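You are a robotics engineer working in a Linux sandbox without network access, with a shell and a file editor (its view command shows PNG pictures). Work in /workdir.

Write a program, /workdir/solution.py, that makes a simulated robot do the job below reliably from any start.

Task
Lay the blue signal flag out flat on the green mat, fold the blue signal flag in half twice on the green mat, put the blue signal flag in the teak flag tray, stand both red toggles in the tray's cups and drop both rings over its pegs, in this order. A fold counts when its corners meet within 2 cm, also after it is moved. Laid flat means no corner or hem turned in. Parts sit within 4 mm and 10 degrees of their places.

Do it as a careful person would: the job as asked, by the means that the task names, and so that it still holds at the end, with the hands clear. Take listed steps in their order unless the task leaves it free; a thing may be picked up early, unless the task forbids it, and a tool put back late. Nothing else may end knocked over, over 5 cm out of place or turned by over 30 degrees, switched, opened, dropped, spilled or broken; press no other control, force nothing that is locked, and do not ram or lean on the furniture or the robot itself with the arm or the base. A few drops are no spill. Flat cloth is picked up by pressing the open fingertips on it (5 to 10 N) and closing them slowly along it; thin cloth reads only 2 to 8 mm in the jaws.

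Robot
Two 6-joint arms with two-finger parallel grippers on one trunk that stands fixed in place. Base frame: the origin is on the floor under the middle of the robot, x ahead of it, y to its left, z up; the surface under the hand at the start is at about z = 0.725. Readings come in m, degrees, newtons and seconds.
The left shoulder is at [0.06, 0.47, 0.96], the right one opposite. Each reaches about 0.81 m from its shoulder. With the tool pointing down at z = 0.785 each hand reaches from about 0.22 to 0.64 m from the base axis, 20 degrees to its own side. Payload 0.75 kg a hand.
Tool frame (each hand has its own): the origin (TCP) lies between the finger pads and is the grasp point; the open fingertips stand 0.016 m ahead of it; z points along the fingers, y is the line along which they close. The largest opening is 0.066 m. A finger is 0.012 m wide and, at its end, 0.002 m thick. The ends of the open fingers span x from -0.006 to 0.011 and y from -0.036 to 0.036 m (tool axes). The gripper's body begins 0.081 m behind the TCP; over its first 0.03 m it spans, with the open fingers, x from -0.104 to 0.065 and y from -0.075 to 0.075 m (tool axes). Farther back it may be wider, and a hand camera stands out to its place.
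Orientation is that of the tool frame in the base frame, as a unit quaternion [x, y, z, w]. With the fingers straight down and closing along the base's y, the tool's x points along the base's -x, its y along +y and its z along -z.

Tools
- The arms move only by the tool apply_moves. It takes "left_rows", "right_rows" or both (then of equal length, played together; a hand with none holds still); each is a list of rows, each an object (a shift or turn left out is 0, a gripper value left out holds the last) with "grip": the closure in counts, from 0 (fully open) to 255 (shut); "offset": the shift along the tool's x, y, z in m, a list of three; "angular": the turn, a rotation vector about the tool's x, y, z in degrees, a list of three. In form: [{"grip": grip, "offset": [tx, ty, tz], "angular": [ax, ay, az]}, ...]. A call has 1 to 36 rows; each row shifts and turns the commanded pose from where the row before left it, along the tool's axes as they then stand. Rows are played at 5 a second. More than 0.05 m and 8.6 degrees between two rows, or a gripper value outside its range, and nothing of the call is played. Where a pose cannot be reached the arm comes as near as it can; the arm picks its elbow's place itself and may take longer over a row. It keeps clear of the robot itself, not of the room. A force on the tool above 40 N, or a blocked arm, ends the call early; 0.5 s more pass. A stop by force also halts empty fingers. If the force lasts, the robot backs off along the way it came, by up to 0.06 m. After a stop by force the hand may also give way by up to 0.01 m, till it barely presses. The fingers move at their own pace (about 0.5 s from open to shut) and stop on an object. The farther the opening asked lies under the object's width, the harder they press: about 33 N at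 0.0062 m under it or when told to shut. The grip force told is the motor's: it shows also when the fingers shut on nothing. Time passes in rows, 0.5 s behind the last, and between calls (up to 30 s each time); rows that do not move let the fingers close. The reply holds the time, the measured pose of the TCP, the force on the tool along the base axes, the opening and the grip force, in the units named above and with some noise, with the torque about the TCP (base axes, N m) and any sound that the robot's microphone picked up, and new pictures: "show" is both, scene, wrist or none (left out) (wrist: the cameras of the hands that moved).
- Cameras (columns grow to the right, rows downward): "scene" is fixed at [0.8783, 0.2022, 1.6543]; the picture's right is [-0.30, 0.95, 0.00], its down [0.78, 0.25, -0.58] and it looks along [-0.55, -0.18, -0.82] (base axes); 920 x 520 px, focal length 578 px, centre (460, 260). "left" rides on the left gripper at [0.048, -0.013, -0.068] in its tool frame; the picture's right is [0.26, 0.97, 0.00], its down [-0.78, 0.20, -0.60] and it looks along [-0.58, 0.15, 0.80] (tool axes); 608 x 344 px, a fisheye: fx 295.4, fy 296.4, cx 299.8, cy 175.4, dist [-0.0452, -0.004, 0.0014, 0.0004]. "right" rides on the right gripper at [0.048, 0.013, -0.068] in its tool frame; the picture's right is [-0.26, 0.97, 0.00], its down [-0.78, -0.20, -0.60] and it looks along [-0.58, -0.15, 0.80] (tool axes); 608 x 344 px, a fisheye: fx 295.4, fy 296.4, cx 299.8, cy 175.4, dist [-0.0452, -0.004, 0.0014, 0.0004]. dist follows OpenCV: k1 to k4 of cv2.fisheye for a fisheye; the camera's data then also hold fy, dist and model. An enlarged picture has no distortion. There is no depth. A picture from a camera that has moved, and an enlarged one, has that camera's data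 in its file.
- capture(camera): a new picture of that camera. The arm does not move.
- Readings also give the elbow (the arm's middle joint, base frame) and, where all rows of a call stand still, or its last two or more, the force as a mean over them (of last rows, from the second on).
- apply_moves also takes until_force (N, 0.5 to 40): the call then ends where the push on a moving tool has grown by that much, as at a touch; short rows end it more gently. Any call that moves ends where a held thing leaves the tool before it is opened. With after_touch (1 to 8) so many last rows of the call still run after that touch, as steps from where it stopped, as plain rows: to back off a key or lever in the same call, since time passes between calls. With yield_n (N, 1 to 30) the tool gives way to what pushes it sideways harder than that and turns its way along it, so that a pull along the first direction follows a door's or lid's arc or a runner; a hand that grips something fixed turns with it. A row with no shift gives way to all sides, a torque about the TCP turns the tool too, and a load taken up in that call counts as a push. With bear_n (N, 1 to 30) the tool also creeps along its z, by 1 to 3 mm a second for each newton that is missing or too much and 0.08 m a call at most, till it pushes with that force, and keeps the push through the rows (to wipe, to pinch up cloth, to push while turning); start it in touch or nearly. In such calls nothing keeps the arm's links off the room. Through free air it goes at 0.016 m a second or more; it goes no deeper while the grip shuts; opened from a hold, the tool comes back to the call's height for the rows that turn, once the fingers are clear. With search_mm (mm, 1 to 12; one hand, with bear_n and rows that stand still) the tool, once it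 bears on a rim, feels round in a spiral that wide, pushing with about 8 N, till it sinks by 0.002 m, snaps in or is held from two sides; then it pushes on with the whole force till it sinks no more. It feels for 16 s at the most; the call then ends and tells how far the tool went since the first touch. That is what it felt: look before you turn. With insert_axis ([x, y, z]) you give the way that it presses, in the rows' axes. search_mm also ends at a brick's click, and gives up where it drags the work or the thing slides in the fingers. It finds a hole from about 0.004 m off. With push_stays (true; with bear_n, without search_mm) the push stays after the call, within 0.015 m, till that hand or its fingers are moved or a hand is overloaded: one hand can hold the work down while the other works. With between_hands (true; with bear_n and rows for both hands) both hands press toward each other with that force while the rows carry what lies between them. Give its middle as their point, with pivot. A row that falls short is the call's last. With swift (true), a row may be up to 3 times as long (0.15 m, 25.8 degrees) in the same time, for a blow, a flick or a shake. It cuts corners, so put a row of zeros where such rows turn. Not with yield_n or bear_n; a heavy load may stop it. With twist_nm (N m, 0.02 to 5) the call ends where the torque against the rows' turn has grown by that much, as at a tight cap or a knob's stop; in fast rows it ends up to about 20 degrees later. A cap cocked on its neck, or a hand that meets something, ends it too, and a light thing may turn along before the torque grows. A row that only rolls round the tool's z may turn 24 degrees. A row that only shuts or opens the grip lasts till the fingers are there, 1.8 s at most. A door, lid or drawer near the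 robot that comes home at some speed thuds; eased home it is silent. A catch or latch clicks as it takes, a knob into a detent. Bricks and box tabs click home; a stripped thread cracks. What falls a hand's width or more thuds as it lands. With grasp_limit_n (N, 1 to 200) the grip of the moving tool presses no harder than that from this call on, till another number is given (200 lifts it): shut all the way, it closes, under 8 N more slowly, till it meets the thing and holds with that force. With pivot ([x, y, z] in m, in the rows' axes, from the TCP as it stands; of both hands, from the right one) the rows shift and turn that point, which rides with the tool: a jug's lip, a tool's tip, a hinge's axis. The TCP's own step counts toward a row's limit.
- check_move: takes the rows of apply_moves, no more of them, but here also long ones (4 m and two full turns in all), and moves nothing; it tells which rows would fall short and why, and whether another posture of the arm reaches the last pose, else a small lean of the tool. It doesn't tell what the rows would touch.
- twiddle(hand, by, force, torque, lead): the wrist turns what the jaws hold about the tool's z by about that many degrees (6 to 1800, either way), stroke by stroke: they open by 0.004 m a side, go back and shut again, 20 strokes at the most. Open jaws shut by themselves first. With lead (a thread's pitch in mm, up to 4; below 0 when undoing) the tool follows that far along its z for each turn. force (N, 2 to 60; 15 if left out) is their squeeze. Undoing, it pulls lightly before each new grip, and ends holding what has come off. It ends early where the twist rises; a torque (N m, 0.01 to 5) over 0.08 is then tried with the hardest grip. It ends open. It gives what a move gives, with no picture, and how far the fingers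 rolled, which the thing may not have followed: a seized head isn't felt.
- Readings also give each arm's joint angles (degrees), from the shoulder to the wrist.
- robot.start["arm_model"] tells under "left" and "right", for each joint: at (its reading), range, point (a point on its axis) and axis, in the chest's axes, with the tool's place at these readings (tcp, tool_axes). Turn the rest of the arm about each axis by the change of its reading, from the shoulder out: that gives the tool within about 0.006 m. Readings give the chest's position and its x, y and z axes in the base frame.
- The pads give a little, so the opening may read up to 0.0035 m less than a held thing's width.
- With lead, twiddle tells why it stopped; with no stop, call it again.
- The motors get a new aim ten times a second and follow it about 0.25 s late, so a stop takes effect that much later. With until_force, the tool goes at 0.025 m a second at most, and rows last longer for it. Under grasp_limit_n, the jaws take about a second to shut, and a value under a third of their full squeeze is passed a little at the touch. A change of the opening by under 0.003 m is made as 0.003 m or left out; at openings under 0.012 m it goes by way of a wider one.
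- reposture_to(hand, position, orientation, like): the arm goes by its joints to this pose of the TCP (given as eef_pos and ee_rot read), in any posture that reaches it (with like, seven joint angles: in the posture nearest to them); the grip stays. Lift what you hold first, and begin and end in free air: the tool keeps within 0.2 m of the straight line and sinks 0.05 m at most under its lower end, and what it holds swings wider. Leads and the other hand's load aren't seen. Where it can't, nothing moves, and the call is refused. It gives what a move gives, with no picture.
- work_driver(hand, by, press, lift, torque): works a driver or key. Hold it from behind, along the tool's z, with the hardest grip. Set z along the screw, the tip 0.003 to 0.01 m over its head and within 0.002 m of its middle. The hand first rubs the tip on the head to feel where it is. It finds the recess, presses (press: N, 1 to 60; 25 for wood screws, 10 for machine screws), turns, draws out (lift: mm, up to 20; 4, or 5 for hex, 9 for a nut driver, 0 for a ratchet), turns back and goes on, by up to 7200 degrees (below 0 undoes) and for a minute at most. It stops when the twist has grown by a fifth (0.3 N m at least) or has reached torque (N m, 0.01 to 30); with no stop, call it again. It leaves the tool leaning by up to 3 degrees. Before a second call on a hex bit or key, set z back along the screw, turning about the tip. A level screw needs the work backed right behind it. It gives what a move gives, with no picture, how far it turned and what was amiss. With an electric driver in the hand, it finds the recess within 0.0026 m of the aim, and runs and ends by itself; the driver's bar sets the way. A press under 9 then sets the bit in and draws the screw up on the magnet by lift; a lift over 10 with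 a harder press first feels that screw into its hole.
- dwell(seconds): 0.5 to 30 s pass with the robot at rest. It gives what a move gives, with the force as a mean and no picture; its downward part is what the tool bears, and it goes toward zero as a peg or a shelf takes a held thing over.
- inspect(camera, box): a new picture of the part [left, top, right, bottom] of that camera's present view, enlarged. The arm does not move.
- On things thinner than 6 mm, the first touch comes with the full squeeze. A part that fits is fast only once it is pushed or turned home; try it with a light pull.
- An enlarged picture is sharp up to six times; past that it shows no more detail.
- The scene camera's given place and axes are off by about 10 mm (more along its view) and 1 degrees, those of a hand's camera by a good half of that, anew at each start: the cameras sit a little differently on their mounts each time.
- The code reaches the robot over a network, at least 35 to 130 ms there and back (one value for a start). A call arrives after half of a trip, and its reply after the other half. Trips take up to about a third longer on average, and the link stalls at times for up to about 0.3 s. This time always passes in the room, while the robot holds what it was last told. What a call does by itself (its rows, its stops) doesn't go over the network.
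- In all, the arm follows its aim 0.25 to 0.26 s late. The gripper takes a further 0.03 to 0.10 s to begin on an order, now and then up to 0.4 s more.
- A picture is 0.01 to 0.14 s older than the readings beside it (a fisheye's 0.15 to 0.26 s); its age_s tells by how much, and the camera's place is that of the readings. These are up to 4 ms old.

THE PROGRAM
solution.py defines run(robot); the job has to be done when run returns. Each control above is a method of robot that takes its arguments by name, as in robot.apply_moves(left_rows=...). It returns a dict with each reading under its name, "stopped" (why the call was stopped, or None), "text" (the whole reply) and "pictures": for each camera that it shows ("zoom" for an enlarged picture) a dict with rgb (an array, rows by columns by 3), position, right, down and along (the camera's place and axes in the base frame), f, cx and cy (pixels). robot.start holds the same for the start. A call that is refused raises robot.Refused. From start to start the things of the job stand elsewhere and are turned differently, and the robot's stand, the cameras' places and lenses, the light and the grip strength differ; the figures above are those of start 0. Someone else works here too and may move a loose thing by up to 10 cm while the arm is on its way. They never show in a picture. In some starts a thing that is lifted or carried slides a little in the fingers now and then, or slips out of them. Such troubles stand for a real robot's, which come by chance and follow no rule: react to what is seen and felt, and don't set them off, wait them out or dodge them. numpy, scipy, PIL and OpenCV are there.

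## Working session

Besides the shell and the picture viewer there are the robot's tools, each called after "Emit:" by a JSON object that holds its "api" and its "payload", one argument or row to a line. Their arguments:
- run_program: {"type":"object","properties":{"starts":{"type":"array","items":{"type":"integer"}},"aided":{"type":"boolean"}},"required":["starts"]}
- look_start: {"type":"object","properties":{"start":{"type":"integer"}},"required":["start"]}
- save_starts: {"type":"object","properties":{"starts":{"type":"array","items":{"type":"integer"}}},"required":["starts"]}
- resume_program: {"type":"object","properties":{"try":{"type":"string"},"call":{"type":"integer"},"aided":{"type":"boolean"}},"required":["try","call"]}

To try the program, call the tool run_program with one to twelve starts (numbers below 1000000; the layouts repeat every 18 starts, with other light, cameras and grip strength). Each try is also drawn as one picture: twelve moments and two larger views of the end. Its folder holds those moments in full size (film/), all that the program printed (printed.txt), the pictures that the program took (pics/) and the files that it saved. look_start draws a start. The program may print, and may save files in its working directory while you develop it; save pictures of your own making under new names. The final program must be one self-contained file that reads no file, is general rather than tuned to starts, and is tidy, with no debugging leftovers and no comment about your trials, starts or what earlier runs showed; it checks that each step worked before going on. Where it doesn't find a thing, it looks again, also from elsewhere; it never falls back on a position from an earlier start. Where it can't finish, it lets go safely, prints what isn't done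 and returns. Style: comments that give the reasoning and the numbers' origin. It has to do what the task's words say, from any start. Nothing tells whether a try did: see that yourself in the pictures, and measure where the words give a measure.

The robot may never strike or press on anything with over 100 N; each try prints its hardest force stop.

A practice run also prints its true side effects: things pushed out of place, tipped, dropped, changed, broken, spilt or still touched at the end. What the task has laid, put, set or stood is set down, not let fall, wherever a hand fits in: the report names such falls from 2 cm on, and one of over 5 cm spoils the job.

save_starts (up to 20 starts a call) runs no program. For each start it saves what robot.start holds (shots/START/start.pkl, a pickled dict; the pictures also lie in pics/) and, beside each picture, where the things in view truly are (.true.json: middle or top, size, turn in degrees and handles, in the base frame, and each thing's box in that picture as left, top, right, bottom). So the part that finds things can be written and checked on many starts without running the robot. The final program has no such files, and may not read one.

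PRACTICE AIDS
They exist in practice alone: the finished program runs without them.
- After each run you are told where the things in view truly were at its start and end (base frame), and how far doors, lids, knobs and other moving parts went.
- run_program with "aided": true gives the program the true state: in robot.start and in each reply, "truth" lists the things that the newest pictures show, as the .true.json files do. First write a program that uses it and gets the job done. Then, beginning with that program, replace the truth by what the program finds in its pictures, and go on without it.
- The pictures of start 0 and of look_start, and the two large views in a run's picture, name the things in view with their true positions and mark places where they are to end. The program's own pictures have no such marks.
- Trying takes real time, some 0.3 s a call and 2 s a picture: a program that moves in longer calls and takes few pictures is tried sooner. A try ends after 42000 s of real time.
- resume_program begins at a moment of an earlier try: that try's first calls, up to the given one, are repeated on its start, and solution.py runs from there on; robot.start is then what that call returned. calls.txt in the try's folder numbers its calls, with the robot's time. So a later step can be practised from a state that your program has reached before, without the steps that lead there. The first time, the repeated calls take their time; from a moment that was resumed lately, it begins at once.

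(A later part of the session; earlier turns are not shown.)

```bash
cd /workdir; wc -l src/*.py; cat src/65_fold.py
```

```text
    18 src/00_head.py
   236 src/10_geom.py
   288 src/20_arm.py
    28 src/25_clear.py
   198 src/30_calib.py
   120 src/40_touch.py
   174 src/45_flag_sight.py
    99 src/46_tray_sight.py
   169 src/47_part_sight.py
    94 src/50_tray.py
   144 src/60_flag.py
   356 src/65_fold.py
   255 src/70_parts.py
    47 src/90_run.py
  2226 total
# ---------------------------------------------------------------- folding the flag

# Both folds are made alike: the middle line is pinched up, the two halves hang down
# side by side, and a quick swing lays them down trailing behind the hand. So the
# corners meet by symmetry, and no fingertip has to part one thin layer from another.

FOLD_LINE = 0.33       # where the first fold is laid down: the hands stay clear of the platform
# One row each: the way still to go, the height, and how far the hand leans the way it goes.
# The way shrinks faster than the height, so the hems touch down trailing and do not roll under.
FIRST_SWING = [(0.113, 0.115, 22), (0.032, 0.052, 16), (0.006, 0.025, 9), (0.0, 0.014, 6)]
SECOND_SWING = [(0.16, 0.13, 20), (0.07, 0.058, 4), (0.035, 0.022, -8)]
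# The lift before the second swing: the share of the way to the swing's start, and the height.
SECOND_LIFT = [(0, 0.02), (0, 0.06), (0.05, 0.11), (0.2, 0.155), (0.45, 0.185), (0.72, 0.198), (0.92, 0.198),
               (1, 0.19)]


def swing(rig, rows):
    """Play one pose a row, fast enough for the hanging cloth to trail as it lands."""
    rig.run({arm: arm.line(poses, [1] * len(poses)) for arm, poses in rows.items()}, swift=True, free=False)


def release(rig, poses, opening=0.015, back=0.045):
    """Lower the fold to these poses, open a little and draw the fingers off it along their length."""
    rig.move(poses, 0.06, grasp_limit_n=200)
    rig.hold(list(poses), 2, jaws={arm: opening for arm in poses})
    rig.move({arm: shifted(T, -back * T[:3, 2]) for arm, T in poses.items()}, 0.08)


def take_up(rig, arms):
    """Take the push off after a pinch and firm the grip; tells whether there is cloth in it."""
    rig.run({arm: [arm.joints] for arm in arms}, push={arm: -UP for arm in arms}, grasp_limit_n=20)
    dbg('grip', rig, arms)
    return has_cloth(arms)


def first_fold(rig, corners, place):
    """Double the flat flag, far hem on near hem. Tells whether the hands kept their hold."""
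    arms, opening, force, goals = rig.arms, 0.044, 9.0, {}
    # The pinches are made a little beyond the middle, by as much as brings the corners level in the
    # end: the far left one curls up and so falls short, the far right one is drawn out under the rest.
    for arm, near, far, beyond in zip(arms, corners, corners[::-1], (0.002, 0.005)):
        along, length = unit(far.point - near.point), np.linalg.norm(far.point - near.point)
        inward = -arm.side * np.cross(UP, along)
        spot = near.point + (min(length, FLAG[0]) / 2 + beyond) * along + 0.016 * inward
        goals[arm] = tips_at(spot, leaning(arm, [spot + UP * 0.04], bearing(inward), 5))
    rig.travel(lifted(goals, 0.04), 0.05, jaws={arm: opening for arm in arms})
    press(rig, goals, force, {arm: opening for arm in arms}, 0.006)
    dbg('aim', rig, goals)
    pinch(rig, goals, force, opening)
    dbg('pinched', rig)
    taken = {arm: arm.pose for arm in arms}
    span = min(np.linalg.norm(tips_of(taken[rig.left]) - tips_of(taken[rig.right])) + 0.003, FLAG[1] - 0.034)
    # Each half hangs 0.128 m, and its hem clears the mat by 33 mm when the swing begins.
    height, start = (FLAG[0] - opening) / 2 + 0.033, FOLD_LINE + 0.258

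    def hands(x, height, tilt):
        return {arm: tips_at([x, place[1] + arm.side * span / 2, TABLE + height],
                             tilted(attitude(-arm.side * 90, 5), -AHEAD, tilt)) for arm in arms}

    def by_arm(steps):
        return {arm: [step[arm] for step in steps] for arm in arms}

    if take_up(rig, arms):
        x = np.mean([tips_of(T)[0] for T in taken.values()])
        rig.move(by_arm([lifted(taken, 0.03), hands(x, height, 0), hands(start, height, 25)]), 0.12, rest=3)
    if not has_cloth(arms):
        release(rig, lifted(taken, 0.012))
        return False
    # The swing stops 30 mm short; the slow rest of the way draws the layers straight.
    swing(rig, by_arm([hands(FOLD_LINE + 0.03 + way, height, tilt) for way, height, tilt in FIRST_SWING]))
    release(rig, hands(FOLD_LINE, 0.006, -22))
    return True


def open_corners(rig, outline):
    """The points of the doubled flag's left and right open corners, or None if it does not lie straight."""
    expected = {rig.left: outline[3], rig.right: outline[2]}
    views = rig.peer({arm: tips_at(c.spot(0.015, 0.0, 0.062), attitude(bearing(c.inward), 12))
                      for arm, c in expected.items()}, 0.05, jaws={arm: JAW for arm in expected})
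    dbg('keep', rig, 'layers', *views.values())
    left, right = (c.seen(views[arm], lengths=(0.08, 0.07)) for arm, c in expected.items())
    if left and right and abs(np.linalg.norm(left.point - right.point) - FLAG[1]) < 0.014:
        return left.point, right.point
    return None


def set_astride(rig, arm, goal, force, opening):
    """Bear on the flag with the fingertips within 2 mm of their goal across it, for that counts twice."""
    aim = goal
    for attempt in range(3):
        press(rig, {arm: aim}, force, {arm: opening}, 0.012)
        miss = (tips_of(arm.pose) - tips_of(goal)) * [1, 1, 0]
        dbg('aim2', rig, arm, goal)
        if abs(miss[1]) < 0.002 or attempt == 2:
            return miss
        aim = shifted(aim, -0.6 * miss)
        let_up(rig, [arm])


def pinch_middle(rig, arm, spot, R):
    """Pinch up both layers of the doubled flag at this spot on its middle line.

    One stroke of the jaws often leaves the lower layer behind, so a first one
    only gathers a low ruck, and the second one takes that along.
    Returns the width that is then left to hang down.
    """
    opening, gather, force, goal = JAW - 0.001, 0.03, 10.0, tips_at(spot, R)
    miss = set_astride(rig, arm, goal, force, opening)
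    stroke(rig, {arm: goal}, force, {arm: closing(opening, opening - gather)})
    dbg('clamp', rig, arm, 0, 0)
    # The fingertips stay low while they open, or they would come down unevenly on the ruck's flanks.
    rig.run({arm: [arm.joints] * 2}, push={arm: -UP})
    goal = tips_at(tips_of(arm.pose) - miss, R)
    rig.move({arm: shifted(goal, UP * 0.009)}, 0.04)
    rig.hold([arm], 3, jaws={arm: opening})
    rig.move({arm: shifted(goal, UP * 0.005)}, 0.03)
    rig.move({arm: goal}, 0.03, free=False)
    bear(rig, [arm], force)
    dbg('aim', rig, {arm: goal})
    dbg('clamp', rig, arm, 0, 0)
    pinch(rig, {arm: goal}, force, opening)
    take_up(rig, [arm])
    dbg('clamp', rig, arm, 0, 0)
    return FLAG[1] - gather - opening


def second_fold(rig, mat, arm, left, right):
    """Double the flag again, given its open corners. Returns where it then lies, or None."""
    yaw = bearing(left - right) - 90
    # The pinch is near the middle of the doubled flag's depth, so that it hangs straight.
    spot = (left + right) / 2 - 0.06 * heading(yaw) + 0.004 * LEFT
    R = leaning(arm, [spot + UP * 0.05], yaw)
    rig.travel({arm: tips_at(spot + UP * 0.05, R), rig.other(arm): resting_place(rig.other(arm))}, 0.07,
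               jaws={arm: JAW - 0.001})
    # The swing is made for what one pinch leaves hanging, and shrinks with that.
    scale = pinch_middle(rig, arm, spot, R) / (FLAG[1] - JAW)
    taken, lean, stride = tips_of(arm.pose), lean_of(R), (1 + scale) / 2 * LEFT

    def hand(xy, height, tilt, askew=0.0):
        def pose(give):
            R = tilted(attitude(askew * yaw, askew * lean), -LEFT, tilt - arm.side * give)
            return tips_at(at(xy, TABLE + max(height * scale, min(height, 0.022))), R)
        return pose(first_good(range(0, 50, 2), lambda give: arm.stretch(pose(give)) < REACH - 0.01))

    # The fold is laid down well on the mat, where this arm reaches both ends of the 0.275 m swing.
    end = at([max(0.365, mat.place[0] - 0.085), -0.05 if arm is rig.left else -0.15], TABLE)
    rows = [hand(taken + share * (end + 0.275 * stride - taken), height, share * 30, 1 - share)
            for share, height in SECOND_LIFT]
    rows += [hand(end + way * stride, height, tilt) for way, height, tilt in SECOND_SWING]
    # Given time, the hanging layers would sag apart; so lift and swing are one motion.
    if has_cloth([arm]):
        swing(rig, {arm: rows})
    if not has_cloth([arm]):
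        release(rig, {arm: shifted(arm.pose, UP * 0.01)})
        return None
    release(rig, {arm: hand(end, 0.008, -22)}, 0.02, 0.055)
    dbg('shape', rig, 'FOLD2')
    return end + 0.075 * stride


def fold_flag(rig, mat, keeper):
    """Lay the flag flat and fold it twice; returns where the folded flag lies."""
    retire(rig, rig.arms)
    place = choose_place(rig, mat)
    for _ in range(4):
        keeper.find()
        keeper.make_room(0.32, place[1] - FLAG[1] / 2 - 0.012)
        if first_fold(rig, lay_flat(rig, mat, place), place):
            break
    else:
        raise Trouble("the flag slips from the fingers")
    dbg('pairs', rig, 'FOLD1')
    # The roll of the fold takes up some cloth, so the open hems lie 117 mm beyond the fingers.
    outline = corners_from([at([FOLD_LINE + 0.049, place[1]] + way[:2] * [0.068, FLAG[1] / 2], TABLE)
                            for way in DIAGONALS])
    arm = rig.right if place[1] < 0 else rig.left
    for _ in range(6):
        corners = open_corners(rig, outline)
        middle = corners and second_fold(rig, mat, arm, *corners)
        if middle is not None:
            bundle = folded_flag(rig, middle)
            dbg('log', 'folded size', mm(np.ptp(bundle.points, axis=0)))
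            if np.ptp(bundle.points, axis=0).max() < 0.6 * FLAG[1]:
                join_corners(rig, bundle, TABLE, fresh=True)
                return bundle.middle
        # A ruck is drawn out as it was from the flat flag; both layers go with the fingertips.
        survey = Survey(rig, mat, outline)
        if survey.corners:
            spread(rig, survey, [FOLD_LINE - 0.019, place[1]], 0.08)
    raise Trouble("the second fold does not come about")


# ---------------------------------------------------------------- bringing the corners together

# The fingertips come down on a slant, which strokes curled tips outward instead of folding them in:
# the height, the way still to go outward, and the speed.
SLANT = [(0.04, 0.014, 0.15), (0.02, 0.014, 0.07), (0.009, 0.007, 0.04), (0.0005, 0.0, 0.03)]


def folded_flag(rig, middle):
    """The folded flag as the right hand sees it about here."""
    arm = rig.right
    for turned in (-45, 0, -90):
        # The fingers hide least when they are nearly shut, and turned away from the flag's corners.
        view = rig.peer({arm: lookout(arm, middle, 0.29, turned, -5), rig.left: resting_place(rig.left)},
                        jaws={arm: 0.012})[arm]
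        dbg('keep', rig, 'bundle', view)
        bundle = Bundle(view, middle)
        if bundle.corner is not None:
            return bundle
        if len(bundle.points):
            middle = bundle.middle
    raise Trouble("the folded flag is not to be found")


def view_tips(rig, arm, near, out):
    """The white and the blue tips of the folded flag's corners near a point, from close by."""
    # The left hand looks at them from outside, the right one over the flag.
    point, room = near + UP * 0.06 - arm.side * 0.005 * out, np.array([0.07, 0.07, 0])
    pose = tips_at(point, leaning(arm, [point], bearing(-arm.side * out), 12))
    view = rig.peer({arm: pose, rig.other(arm): resting_place(rig.other(arm))}, 0.06, jaws={arm: JAW})[arm]
    zoom = rig.close_up(arm, view, box_corners(near - room, near + room))
    dbg('keep', rig, 'tips', view, zoom)
    return loose_corners(zoom, near, out)


def squeeze(rig, arm, first, second, out):
    """Set a fingertip on each of two corners and shut the jaws; returns where the corners then lie.

    Each corner swings about the flag's middle. The hand draws outward meanwhile,
    or the cloth would only buckle and spring back.
    """
    apart, square = np.linalg.norm(first - second), unit(np.cross(first - second, UP))
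    force, opening = 9.0, np.clip(apart + 0.006, 0.026, JAW)
    # Corners that the jaws cannot span are taken farther in, where they are wider.
    spot, pull = (first + second) / 2 - max(0.009, (apart - 0.048) / 2) * out, 0.4 * opening * out
    R = leaning(arm, [spot + pull + UP * 0.03], bearing(-arm.side * square * np.sign(square @ out)), 10)
    # A leaning fingertip touches with the edge that lies 8.5 mm off the tool's axis.
    goal = tips_at(at(spot - 0.0085 * R[:, 0], spot[2]), R)
    dbg('squeezing', rig, arm, opening, out, R, spot)
    for height, back, speed in SLANT:
        rig.move({arm: shifted(resting(goal), UP * height - out * back)}, speed, free=back > 0,
                 jaws={arm: opening})
    bear(rig, [arm], force)
    stroke(rig, {arm: goal}, force, {arm: [[opening]]})
    dbg('aim', rig, {arm: goal})
    dbg('shape', rig, 'down')
    start = tips_of(arm.pose)
    for share in np.linspace(0, 1, 4 if opening > 0.03 else 3)[1:]:
        width = opening + share * (0.003 - opening)
        if rig.move({arm: tips_at(at(start + share * pull, tips_of(arm.pose)[2]), R)}, 0.03,
                    push={arm: force * (0.4 * out - UP)}, jaws={arm: width})["stopped"]:
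            arm.push = np.zeros(3)
            bear(rig, [arm], force)
        stroke(rig, {arm: goal}, force, {arm: [[width]]})
    rig.run({arm: [arm.joints] * 2}, push={arm: -UP}, jaws={arm: 0.012})
    rig.move({arm: [shifted(arm.pose, UP * h) for h in (0.004, 0.008, 0.035)]}, 0.1)
    dbg('shape', rig, 'SQ')
    return (first + second) / 2 + pull


def widest_pair(tips, out):
    """The two tips that lie farthest apart side by side, or None.

    A squeeze does not help corners that lie one behind the other.
    """
    def gap(pair):
        return abs((pair[0] - pair[1]) @ np.cross(UP, out))
    pairs = [pair for pair in itertools.combinations(tips, 2)
             if gap(pair) > max(0.6 * abs((pair[0] - pair[1]) @ out), 0.009)]
    return max(pairs, key=gap, default=None)


def join_corners(rig, bundle, level, fresh=False):
    """See that the folded flag's four corners meet; it lies on this level.

    A fresh fold is squeezed at least once, for a tip may lie hidden under the white strip.
    """
    near, out, apart = at(bundle.corner, level), bundle.out, None
    for squeezes_left in (3, 2, 1, 0):
        # The left hand works square to its arm here, so it gains no reach by leaning.
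        outside = tips_at(near + 0.02 * out + UP * 0.04, attitude(bearing(-out) - 20, 10))
        arm = rig.left if rig.left.stretch(outside) < REACH - 0.008 else rig.right
        whites, blues = view_tips(rig, arm, near, out)
        dbg('tips', rig, near, whites, blues)
        if not whites:
            bundle = folded_flag(rig, bundle.middle)
            near, out = at(bundle.corner, level), bundle.out
            continue
        apart = max(np.linalg.norm(a - b) for a, b in itertools.product(whites + blues, repeat=2))
        # The uppermost tip curls up and so trails; the fingertip has to land behind it.
        whites = [tip - 0.004 * out for tip in whites]
        pair = widest_pair(whites + blues, out)
        if fresh and pair is None:
            pair = whites[0], whites[0] + 0.018 * np.cross(UP, out) - 0.003 * out
        # Curled tips stand up to 12 mm above the lowest, which leaves 16 of the 20 mm allowed.
        if pair is None or not squeezes_left or apart < 0.016 and not fresh:
            break
        near, fresh = squeeze(rig, arm, *pair, out), False
    if apart is None:
        raise Trouble("the flag's corners are not to be seen")
    # A raised tip seems up to 15 mm farther off than it is.
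    if apart > 0.035:
        raise Trouble("the flag's corners do not meet")
    if apart > 0.02:
        print(f"The flag's corners may not quite meet: they seem {apart * 1000:.0f} mm apart.")


# ---------------------------------------------------------------- putting the flag into the tray

def scoop(rig, edge, yaw):
    """Take all layers at the second fold: one fingertip holds them down, the other slides under."""
    arm, opening, force = rig.right, 0.056, 6.0

    def axes(yaw):
        return leaning(arm, [edge + UP * 0.05 + heading(yaw + 90) * (opening - 0.012)], yaw)
    # Far to the left the hand rather turns outward than leans by over 16 degrees.
    yaw = first_good([yaw, yaw + 15, yaw + 30], lambda yaw: lean_of(axes(yaw)) < 17)
    across = heading(yaw + 90)
    goal = dipped(tips_at(edge + across * (opening / 2 - 0.012), axes(yaw)), -across, 0.0007, opening)
    rig.travel({arm: shifted(goal, UP * 0.06)}, 0.07, jaws={arm: opening})
    press(rig, {arm: goal}, force, {arm: opening}, 0.025)
    stroke(rig, {arm: goal}, force, {arm: [[opening]]})
    rig.move({arm: tips_at(tips_of(arm.pose) + across * (opening - 0.005) / 2, goal[:3, :3])}, 0.016,
             push={arm: -force * UP}, jaws={arm: 0}, rest=2)
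    rig.run({arm: [arm.joints]}, push={arm: -UP})
    dbg('shape', rig, 'scooped')
    return has_cloth([arm])


def stow_flag(rig, keeper, middle):
    """Draw the folded flag by its fold over the tray's left wall, till all of it lies inside."""
    arm = rig.right
    for _ in range(5):
        tray = keeper.find()
        bundle = folded_flag(rig, middle)
        middle, inside = bundle.middle, tray.holds(bundle.points, 0.003).mean()
        dbg('log', 'bundle', mm(middle[:2]), 'inside', inside.round(3))
        dbg('shape', rig, 'seen')
        if inside > 0.99:
            return join_corners(rig, bundle, TABLE + Tray.FLOOR)
        yaw = tray.yaw if inside > 0.2 else 0.0
        own = (bundle.points - middle) @ turn(UP * np.radians(yaw))
        edge = middle + heading(yaw + 90) * own[np.abs(own[:, 0]) < 0.015, 1].min()
        edge[2] += Tray.FLOOR * tray.holds(edge)
        if scoop(rig, edge, yaw):
            # Left of the tray's middle, height, and how far the hand leans the way it goes.
            steps = [(0.16, 0.07, 20), (0.06, 0.055, 20), (-0.06, 0.035, 5), (-0.06, 0.016, 0)]
            now = apply(inverse(tray.pose), tips_of(arm.pose))[1]
            path = [tips_at(tray.world([Tray.INSIDE[0], min(left, now), height]),
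                            tilted(attitude(tray.yaw), -tray.pose[:3, 1], tilt)) for left, height, tilt in steps]
            rig.move({arm: [shifted(arm.pose, UP * 0.03)] + path}, 0.1)
            dbg('shape', rig, 'in')
            middle = at(tips_of(arm.pose), TABLE) + 0.08 * tray.pose[:3, 1]
        rig.hold([arm], 2, jaws={arm: 0.024})
    raise Trouble("the flag does not go into the tray")
```

```bash
cd /workdir; cat src/45_flag_sight.py; cat /tmp/td.py
```

```text
# ---------------------------------------------------------------- seeing the flag

FLAG = np.array([0.300, 0.378])    # depth and width of the spread flag, measured
HOIST = 0.024                      # width of the white strip along its left hem
# The corners' order: near left, near right, far right, far left.
DIAGONALS = np.array([[-1, 1, 0], [-1, -1, 0], [1, -1, 0], [1, 1, 0]])


class Border:
    """Where the flag ends in a picture: points on the table, with outward normals.

    White is much like the grey table, so it counts as flag only on a given mat;
    beyond that mat's edge the white strip is taken to lie left of the blue.
    """

    def __init__(self, view, middle, half, step, mat=None):
        plan = Plan(view, middle, half, TABLE + 0.001, step)
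        rgb = smooth(plan.rgb)
        cloth, green = is_blue(rgb), is_green(rgb)
        if mat is not None and green.any():
            white = ~green & (rgb.min(2) > 0.95 * np.median(rgb[green, 1]))
            rows = round(HOIST / step)
            strip = cv2.dilate(opened(cloth, 1).astype(np.uint8), np.ones((rows, 1)), anchor=(0, rows - 1)) > 0
            cloth = closed(cloth | np.where(mat.covers(plan.points, 0.003), white, strip), 3)
        cloth = sum(blobs(opened(cloth, 1), 3e-4 / step ** 2), np.zeros(cloth.shape))
        p, n = edges(smooth(255 * cloth, 1.5), 20)
        inside, outside = (sample(rgb, p + n * d / step) for d in (0.005, -0.005))
        # Where the black robot lies outside, it only hides the flag.
        free = is_green(outside) | (outside[:, 0] > 0.6 * inside[:, 2])
        self.points = plan.world(p[free]) * [1, 1, 0] + TABLE * UP
        self.normals = np.c_[-n[free], np.zeros(free.sum())]
        self.step = step

    def extreme(self, way):
        return self.points[np.argmax(self.points @ way)] if len(self.points) else None

    def bulge(self, point, out, aside=0.008):
        """How far beyond this point the border passes it, judged from so far to either side."""
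        beyond, beside = (self.points - point) @ out, (self.points - point) @ np.cross(UP, out)
        near = (self.normals @ out > 0.5) & (np.abs(beside) < aside) & (np.abs(beyond) < 0.03)
        return np.median(beyond[near]) if near.any() else 0.0

    def hem(self, start, along, out, length, within):
        """The hem that runs about so from start, as (point, direction), or None."""
        s, d = (self.points - start) @ along, (self.points - start) @ out
        keep = (self.normals @ out > 0.85) & (s > 0.005) & (s < length) & (np.abs(d) < within)
        s, d = s[keep], d[keep]
        if len(s) < 5:
            return None
        # Of all slopes up to 11 degrees, take the line that has most points within 1.5 mm.
        offsets = np.sort(d - np.linspace(-0.2, 0.2, 21)[:, None] * s)
        votes = np.array([np.searchsorted(o, o + 0.003) - np.arange(len(o)) for o in offsets])
        i, j = np.unravel_index(np.argmax(votes), votes.shape)
        on = np.abs(d - (i - 10) * 0.02 * s - offsets[i, j] - 0.0015) < 0.002
        if on.sum() * self.step < max(0.012, 0.2 * length):
            return None
        s, d = s[on], d[on]
        # A short piece tells little about the slope, which then stays as expected.
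        slope = np.mean((s - s.mean()) * d) / (s.var() + 0.008 ** 2)
        return start + (d.mean() - slope * s.mean()) * out, unit(along + slope * out)


class Corner:
    """A corner of the flag, with the directions in which its side hem and cross hem leave it."""

    def __init__(self, point, along, inward):
        self.point, self.along, self.inward = at(point, TABLE), unit(along), unit(inward)

    def spot(self, along, inward, height=0.0):
        return self.point + along * self.along + inward * self.inward + height * UP

    def seen(self, view, within=0.025, lengths=(0.1, 0.1)):
        """This corner as the picture shows it, where the lines of its hems cross; or None.

        A curled tip misleads, so the lines are better than the tip itself.
        """
        strip = HOIST if self.inward[1] < 0 else 0.0
        border = Border(view, self.spot(0.04, 0.04 + strip), 0.1, 0.0007)
        start = self.spot(0, strip)
        side = border.hem(start, self.along, -self.inward, lengths[0], within)
        cross = border.hem(start, self.inward, -self.along, lengths[1], within)
        if side is None or cross is None:
            return None
        steps = np.linalg.solve(np.c_[side[1], -cross[1]][:2], (cross[0] - side[0])[:2])
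        return Corner(side[0] + steps[0] * side[1] - strip * cross[1], side[1], cross[1])


def corners_from(points):
    """The four corners of a quadrilateral, given as points in the usual order."""
    return [Corner(points[i], points[3 - i] - points[i], points[i ^ 1] - points[i]) for i in range(4)]


def rough_flag(rig, mat):
    """The flag's corners from the scene camera, as its farthest points along the diagonals."""
    border = Border(rig.look(rig.scene), (0.48, 0.0), np.array([0.29, 0.48]), 0.002, mat)
    if len(border.points) < 100:
        return None
    return corners_from([border.extreme(way) for way in DIAGONALS])


class Bundle:
    """The twice folded flag in a picture, about here.

    It has the points that its blue covers (none if it is not seen), the place of
    its open corners, and the way out from its middle to them.
    """

    def __init__(self, view, middle):
        plan = Plan(view, middle, 0.24, TABLE + 0.012, 0.002)
        rgb = smooth(plan.rgb)
        blue = blobs(closed(opened(is_blue(rgb), 1) & view.shows(plan.points), 3), 1500)
        self.points, self.corner = plan.points[blue[0]] if blue else [], None
        if not blue:
            return
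        self.middle = at(self.points.mean(0), TABLE)
        seams = blobs(closed(ndimage.binary_dilation(blue[0], iterations=5) & opened(is_white(rgb), 2), 2), 60)
        if seams:
            # The corners are at the far end of the strip, which lies left of the flag's white patch.
            seam = max((plan.points[part] for part in seams), key=lambda points: points[:, 1].mean())
            along = np.linalg.svd(seam - seam.mean(0), full_matrices=False)[2][0]
            along *= np.sign(along[0])
            self.corner = at(seam[np.argmax(seam @ along)] + 0.016 * np.cross(UP, along), TABLE)
            self.out = unit(unit(self.corner - self.middle) + heading(bearing(along) + 45))


def sharp_corners(plan, mask, span, out):
    """Where the outline of a mask turns sharply within so many mm to either side and points about this way."""
    found, n = [], round(span / plan.step)
    for contour in cv2.findContours(mask.astype(np.uint8), cv2.RETR_EXTERNAL, cv2.CHAIN_APPROX_NONE)[0]:
        if len(contour) < 12 * n:
            continue
        points = plan.world(ndimage.gaussian_filter1d(contour[:, 0].astype(float), 1.0, axis=0, mode="wrap"))
        before, after = unit(points - np.roll(points, n, 0)), unit(np.roll(points, -n, 0) - points)
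        sharpness = np.degrees(np.arctan2(0.05 - np.cross(before, after)[:, 2], np.sum(before * after, 1)))
        ways = unit(before - after)
        keep = (sharpness > 50) & (sharpness == ndimage.maximum_filter1d(sharpness, 2 * n + 1, mode="wrap"))
        found += [(p, w) for p, w in zip(points[keep], ways[keep]) if w @ out > 0.45]
    return found


def loose_corners(view, near, out):
    """The tips of the folded flag's corners near a point, as lists of the white and the blue ones.

    out is the way from the flag's middle to them. The white ones lie on top; a blue
    one shows only where it stands out from under them.
    """
    plan = Plan(view, near, 0.085, near[2] + 0.005, 0.0003)
    rgb = smooth(plan.rgb, 0.8)
    r, g, b = channels(rgb)
    clear = view.shows(plan.points, 1)
    white = opened(is_white(rgb) & clear, 2)
    blue = (b > 1.15 * np.maximum(r, g)) & (b > 45) & clear
    ground = (is_green(rgb) | is_wood(rgb)) & clear
    cloth = next(iter(blobs(closed(white | blue, 2), 5000)), np.zeros_like(blue))
    inner = ndimage.binary_erosion(clear, iterations=15)

    def share(mask, point):
        return sample(mask.astype(float), plan.cells([point]))[0]

    def tips(mask, span):
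        return [(p, way) for p, way in sharp_corners(plan, mask, span, out) if share(inner, p) > 0.5]
    whites = [p for p, way in tips(closed(white & cloth, 3), 0.003)
              if share(ground | blue, p + 0.002 * way) > 0.5 and np.linalg.norm(p - near) < 0.04]
    blues = [p for p, way in tips(cloth, 0.002)
             if share(ground, p + 0.002 * way) > 0.5 and share(blue, p - 0.0012 * way) > 0.5]
    blunt = white & cloth & (np.linalg.norm(plan.points - near, axis=-1) < 0.04)
    if not blunt.any():
        return [], []
    # A tip that has been pressed blunt is still the white that lies farthest out.
    lead = max(whites or plan.points[blunt][::5], key=lambda p: p @ out)
    # All corners are about equally far from the flag's middle; what lies well behind is a ripple in a hem.
    whites = [p for p in whites or [lead] if (lead - p) @ out < 0.012]
    blues = [p for p in blues if (lead - p) @ out < 0.014 + 0.35 * abs((lead - p) @ np.cross(UP, out))]
    return [[at(p, near[2]) for p in tips] for tips in (whites, blues)]
import sys
exec(open('/workdir/dev/tp.py').read())
out_=[]; show=sys.argv[2:]; 
for run in sys.argv[1].split(','):
  cnt={}
  for st,tag,v,d,T,off in load(run,['tips']):
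    if v.dist is not None: continue
    k=cnt[st]=cnt.get(st,-1)+1
    f=[t for t in T if t['name']=='blue signal flag'][0]; C=np.array(f['own_corners'])+off; m=C.mean(0)
    out=unit((m-np.array(f['centre'])-off)*[1,1,0]); near=at(m,TABLE+(0.006 if m[1]<-0.22 else 0))
    W,B=loose_corners(v,near,out); A=np.array(W+B)
    H=np.linalg.norm((C[:,None]-C)[...,:2],axis=2).max(); S=np.linalg.norm(A[:,None]-A,axis=2).max() if len(A) else -1
    err=[min(np.linalg.norm((p-C)[:,:2],axis=1)) for p in A]
    flag='BAD' if len(A) and max(err)>0.008 else 'under' if S<H-0.008 else ''
    print(run,f'{st}:{k}',d['who'][0],round(bearing(out)),'H',mm(H),'S',mm(S),'W',mm([(p-m)[:2] for p in W]),'B',mm([(p-m)[:2] for p in B]),'true',mm(C-at(m,TABLE)),flag)
    if f'{run}:{st}:{k}' in show:
        im=np.clip(v.rgb[...,::-1],0,255).astype(np.uint8).copy(); s=600/im.shape[1]; im=cv2.resize(im,None,fx=s,fy=s,interpolation=cv2.INTER_AREA)
        for i,p in enumerate(v.pixels(C)*s): cv2.circle(im,tuple(int(x) for x in p),2,(0,0,255),-1); cv2.putText(im,str(i),(int(p[0])+4,int(p[1])-4),0,0.45,(0,0,255),1)
        for p in A: cv2.circle(im,tuple(int(x) for x in v.pixels(p+UP*0.005)*s),6,(0,255,255),1)
        cv2.putText(im,f'{run}:{st}:{k} {d["who"]}',(5,15),0,0.5,(0,255,255),1); out_.append(im)
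if out_:
  H=max(i.shape[0] for i in out_); out=[cv2.copyMakeBorder(i,0,H-i.shape[0],0,0,0) for i in out_]
  while len(out)%3: out.append(out[0]*0)
  cv2.imwrite('/workdir/dev/m.png',np.vstack([np.hstack(out[i:i+3]) for i in range(0,len(out),3)]))
```

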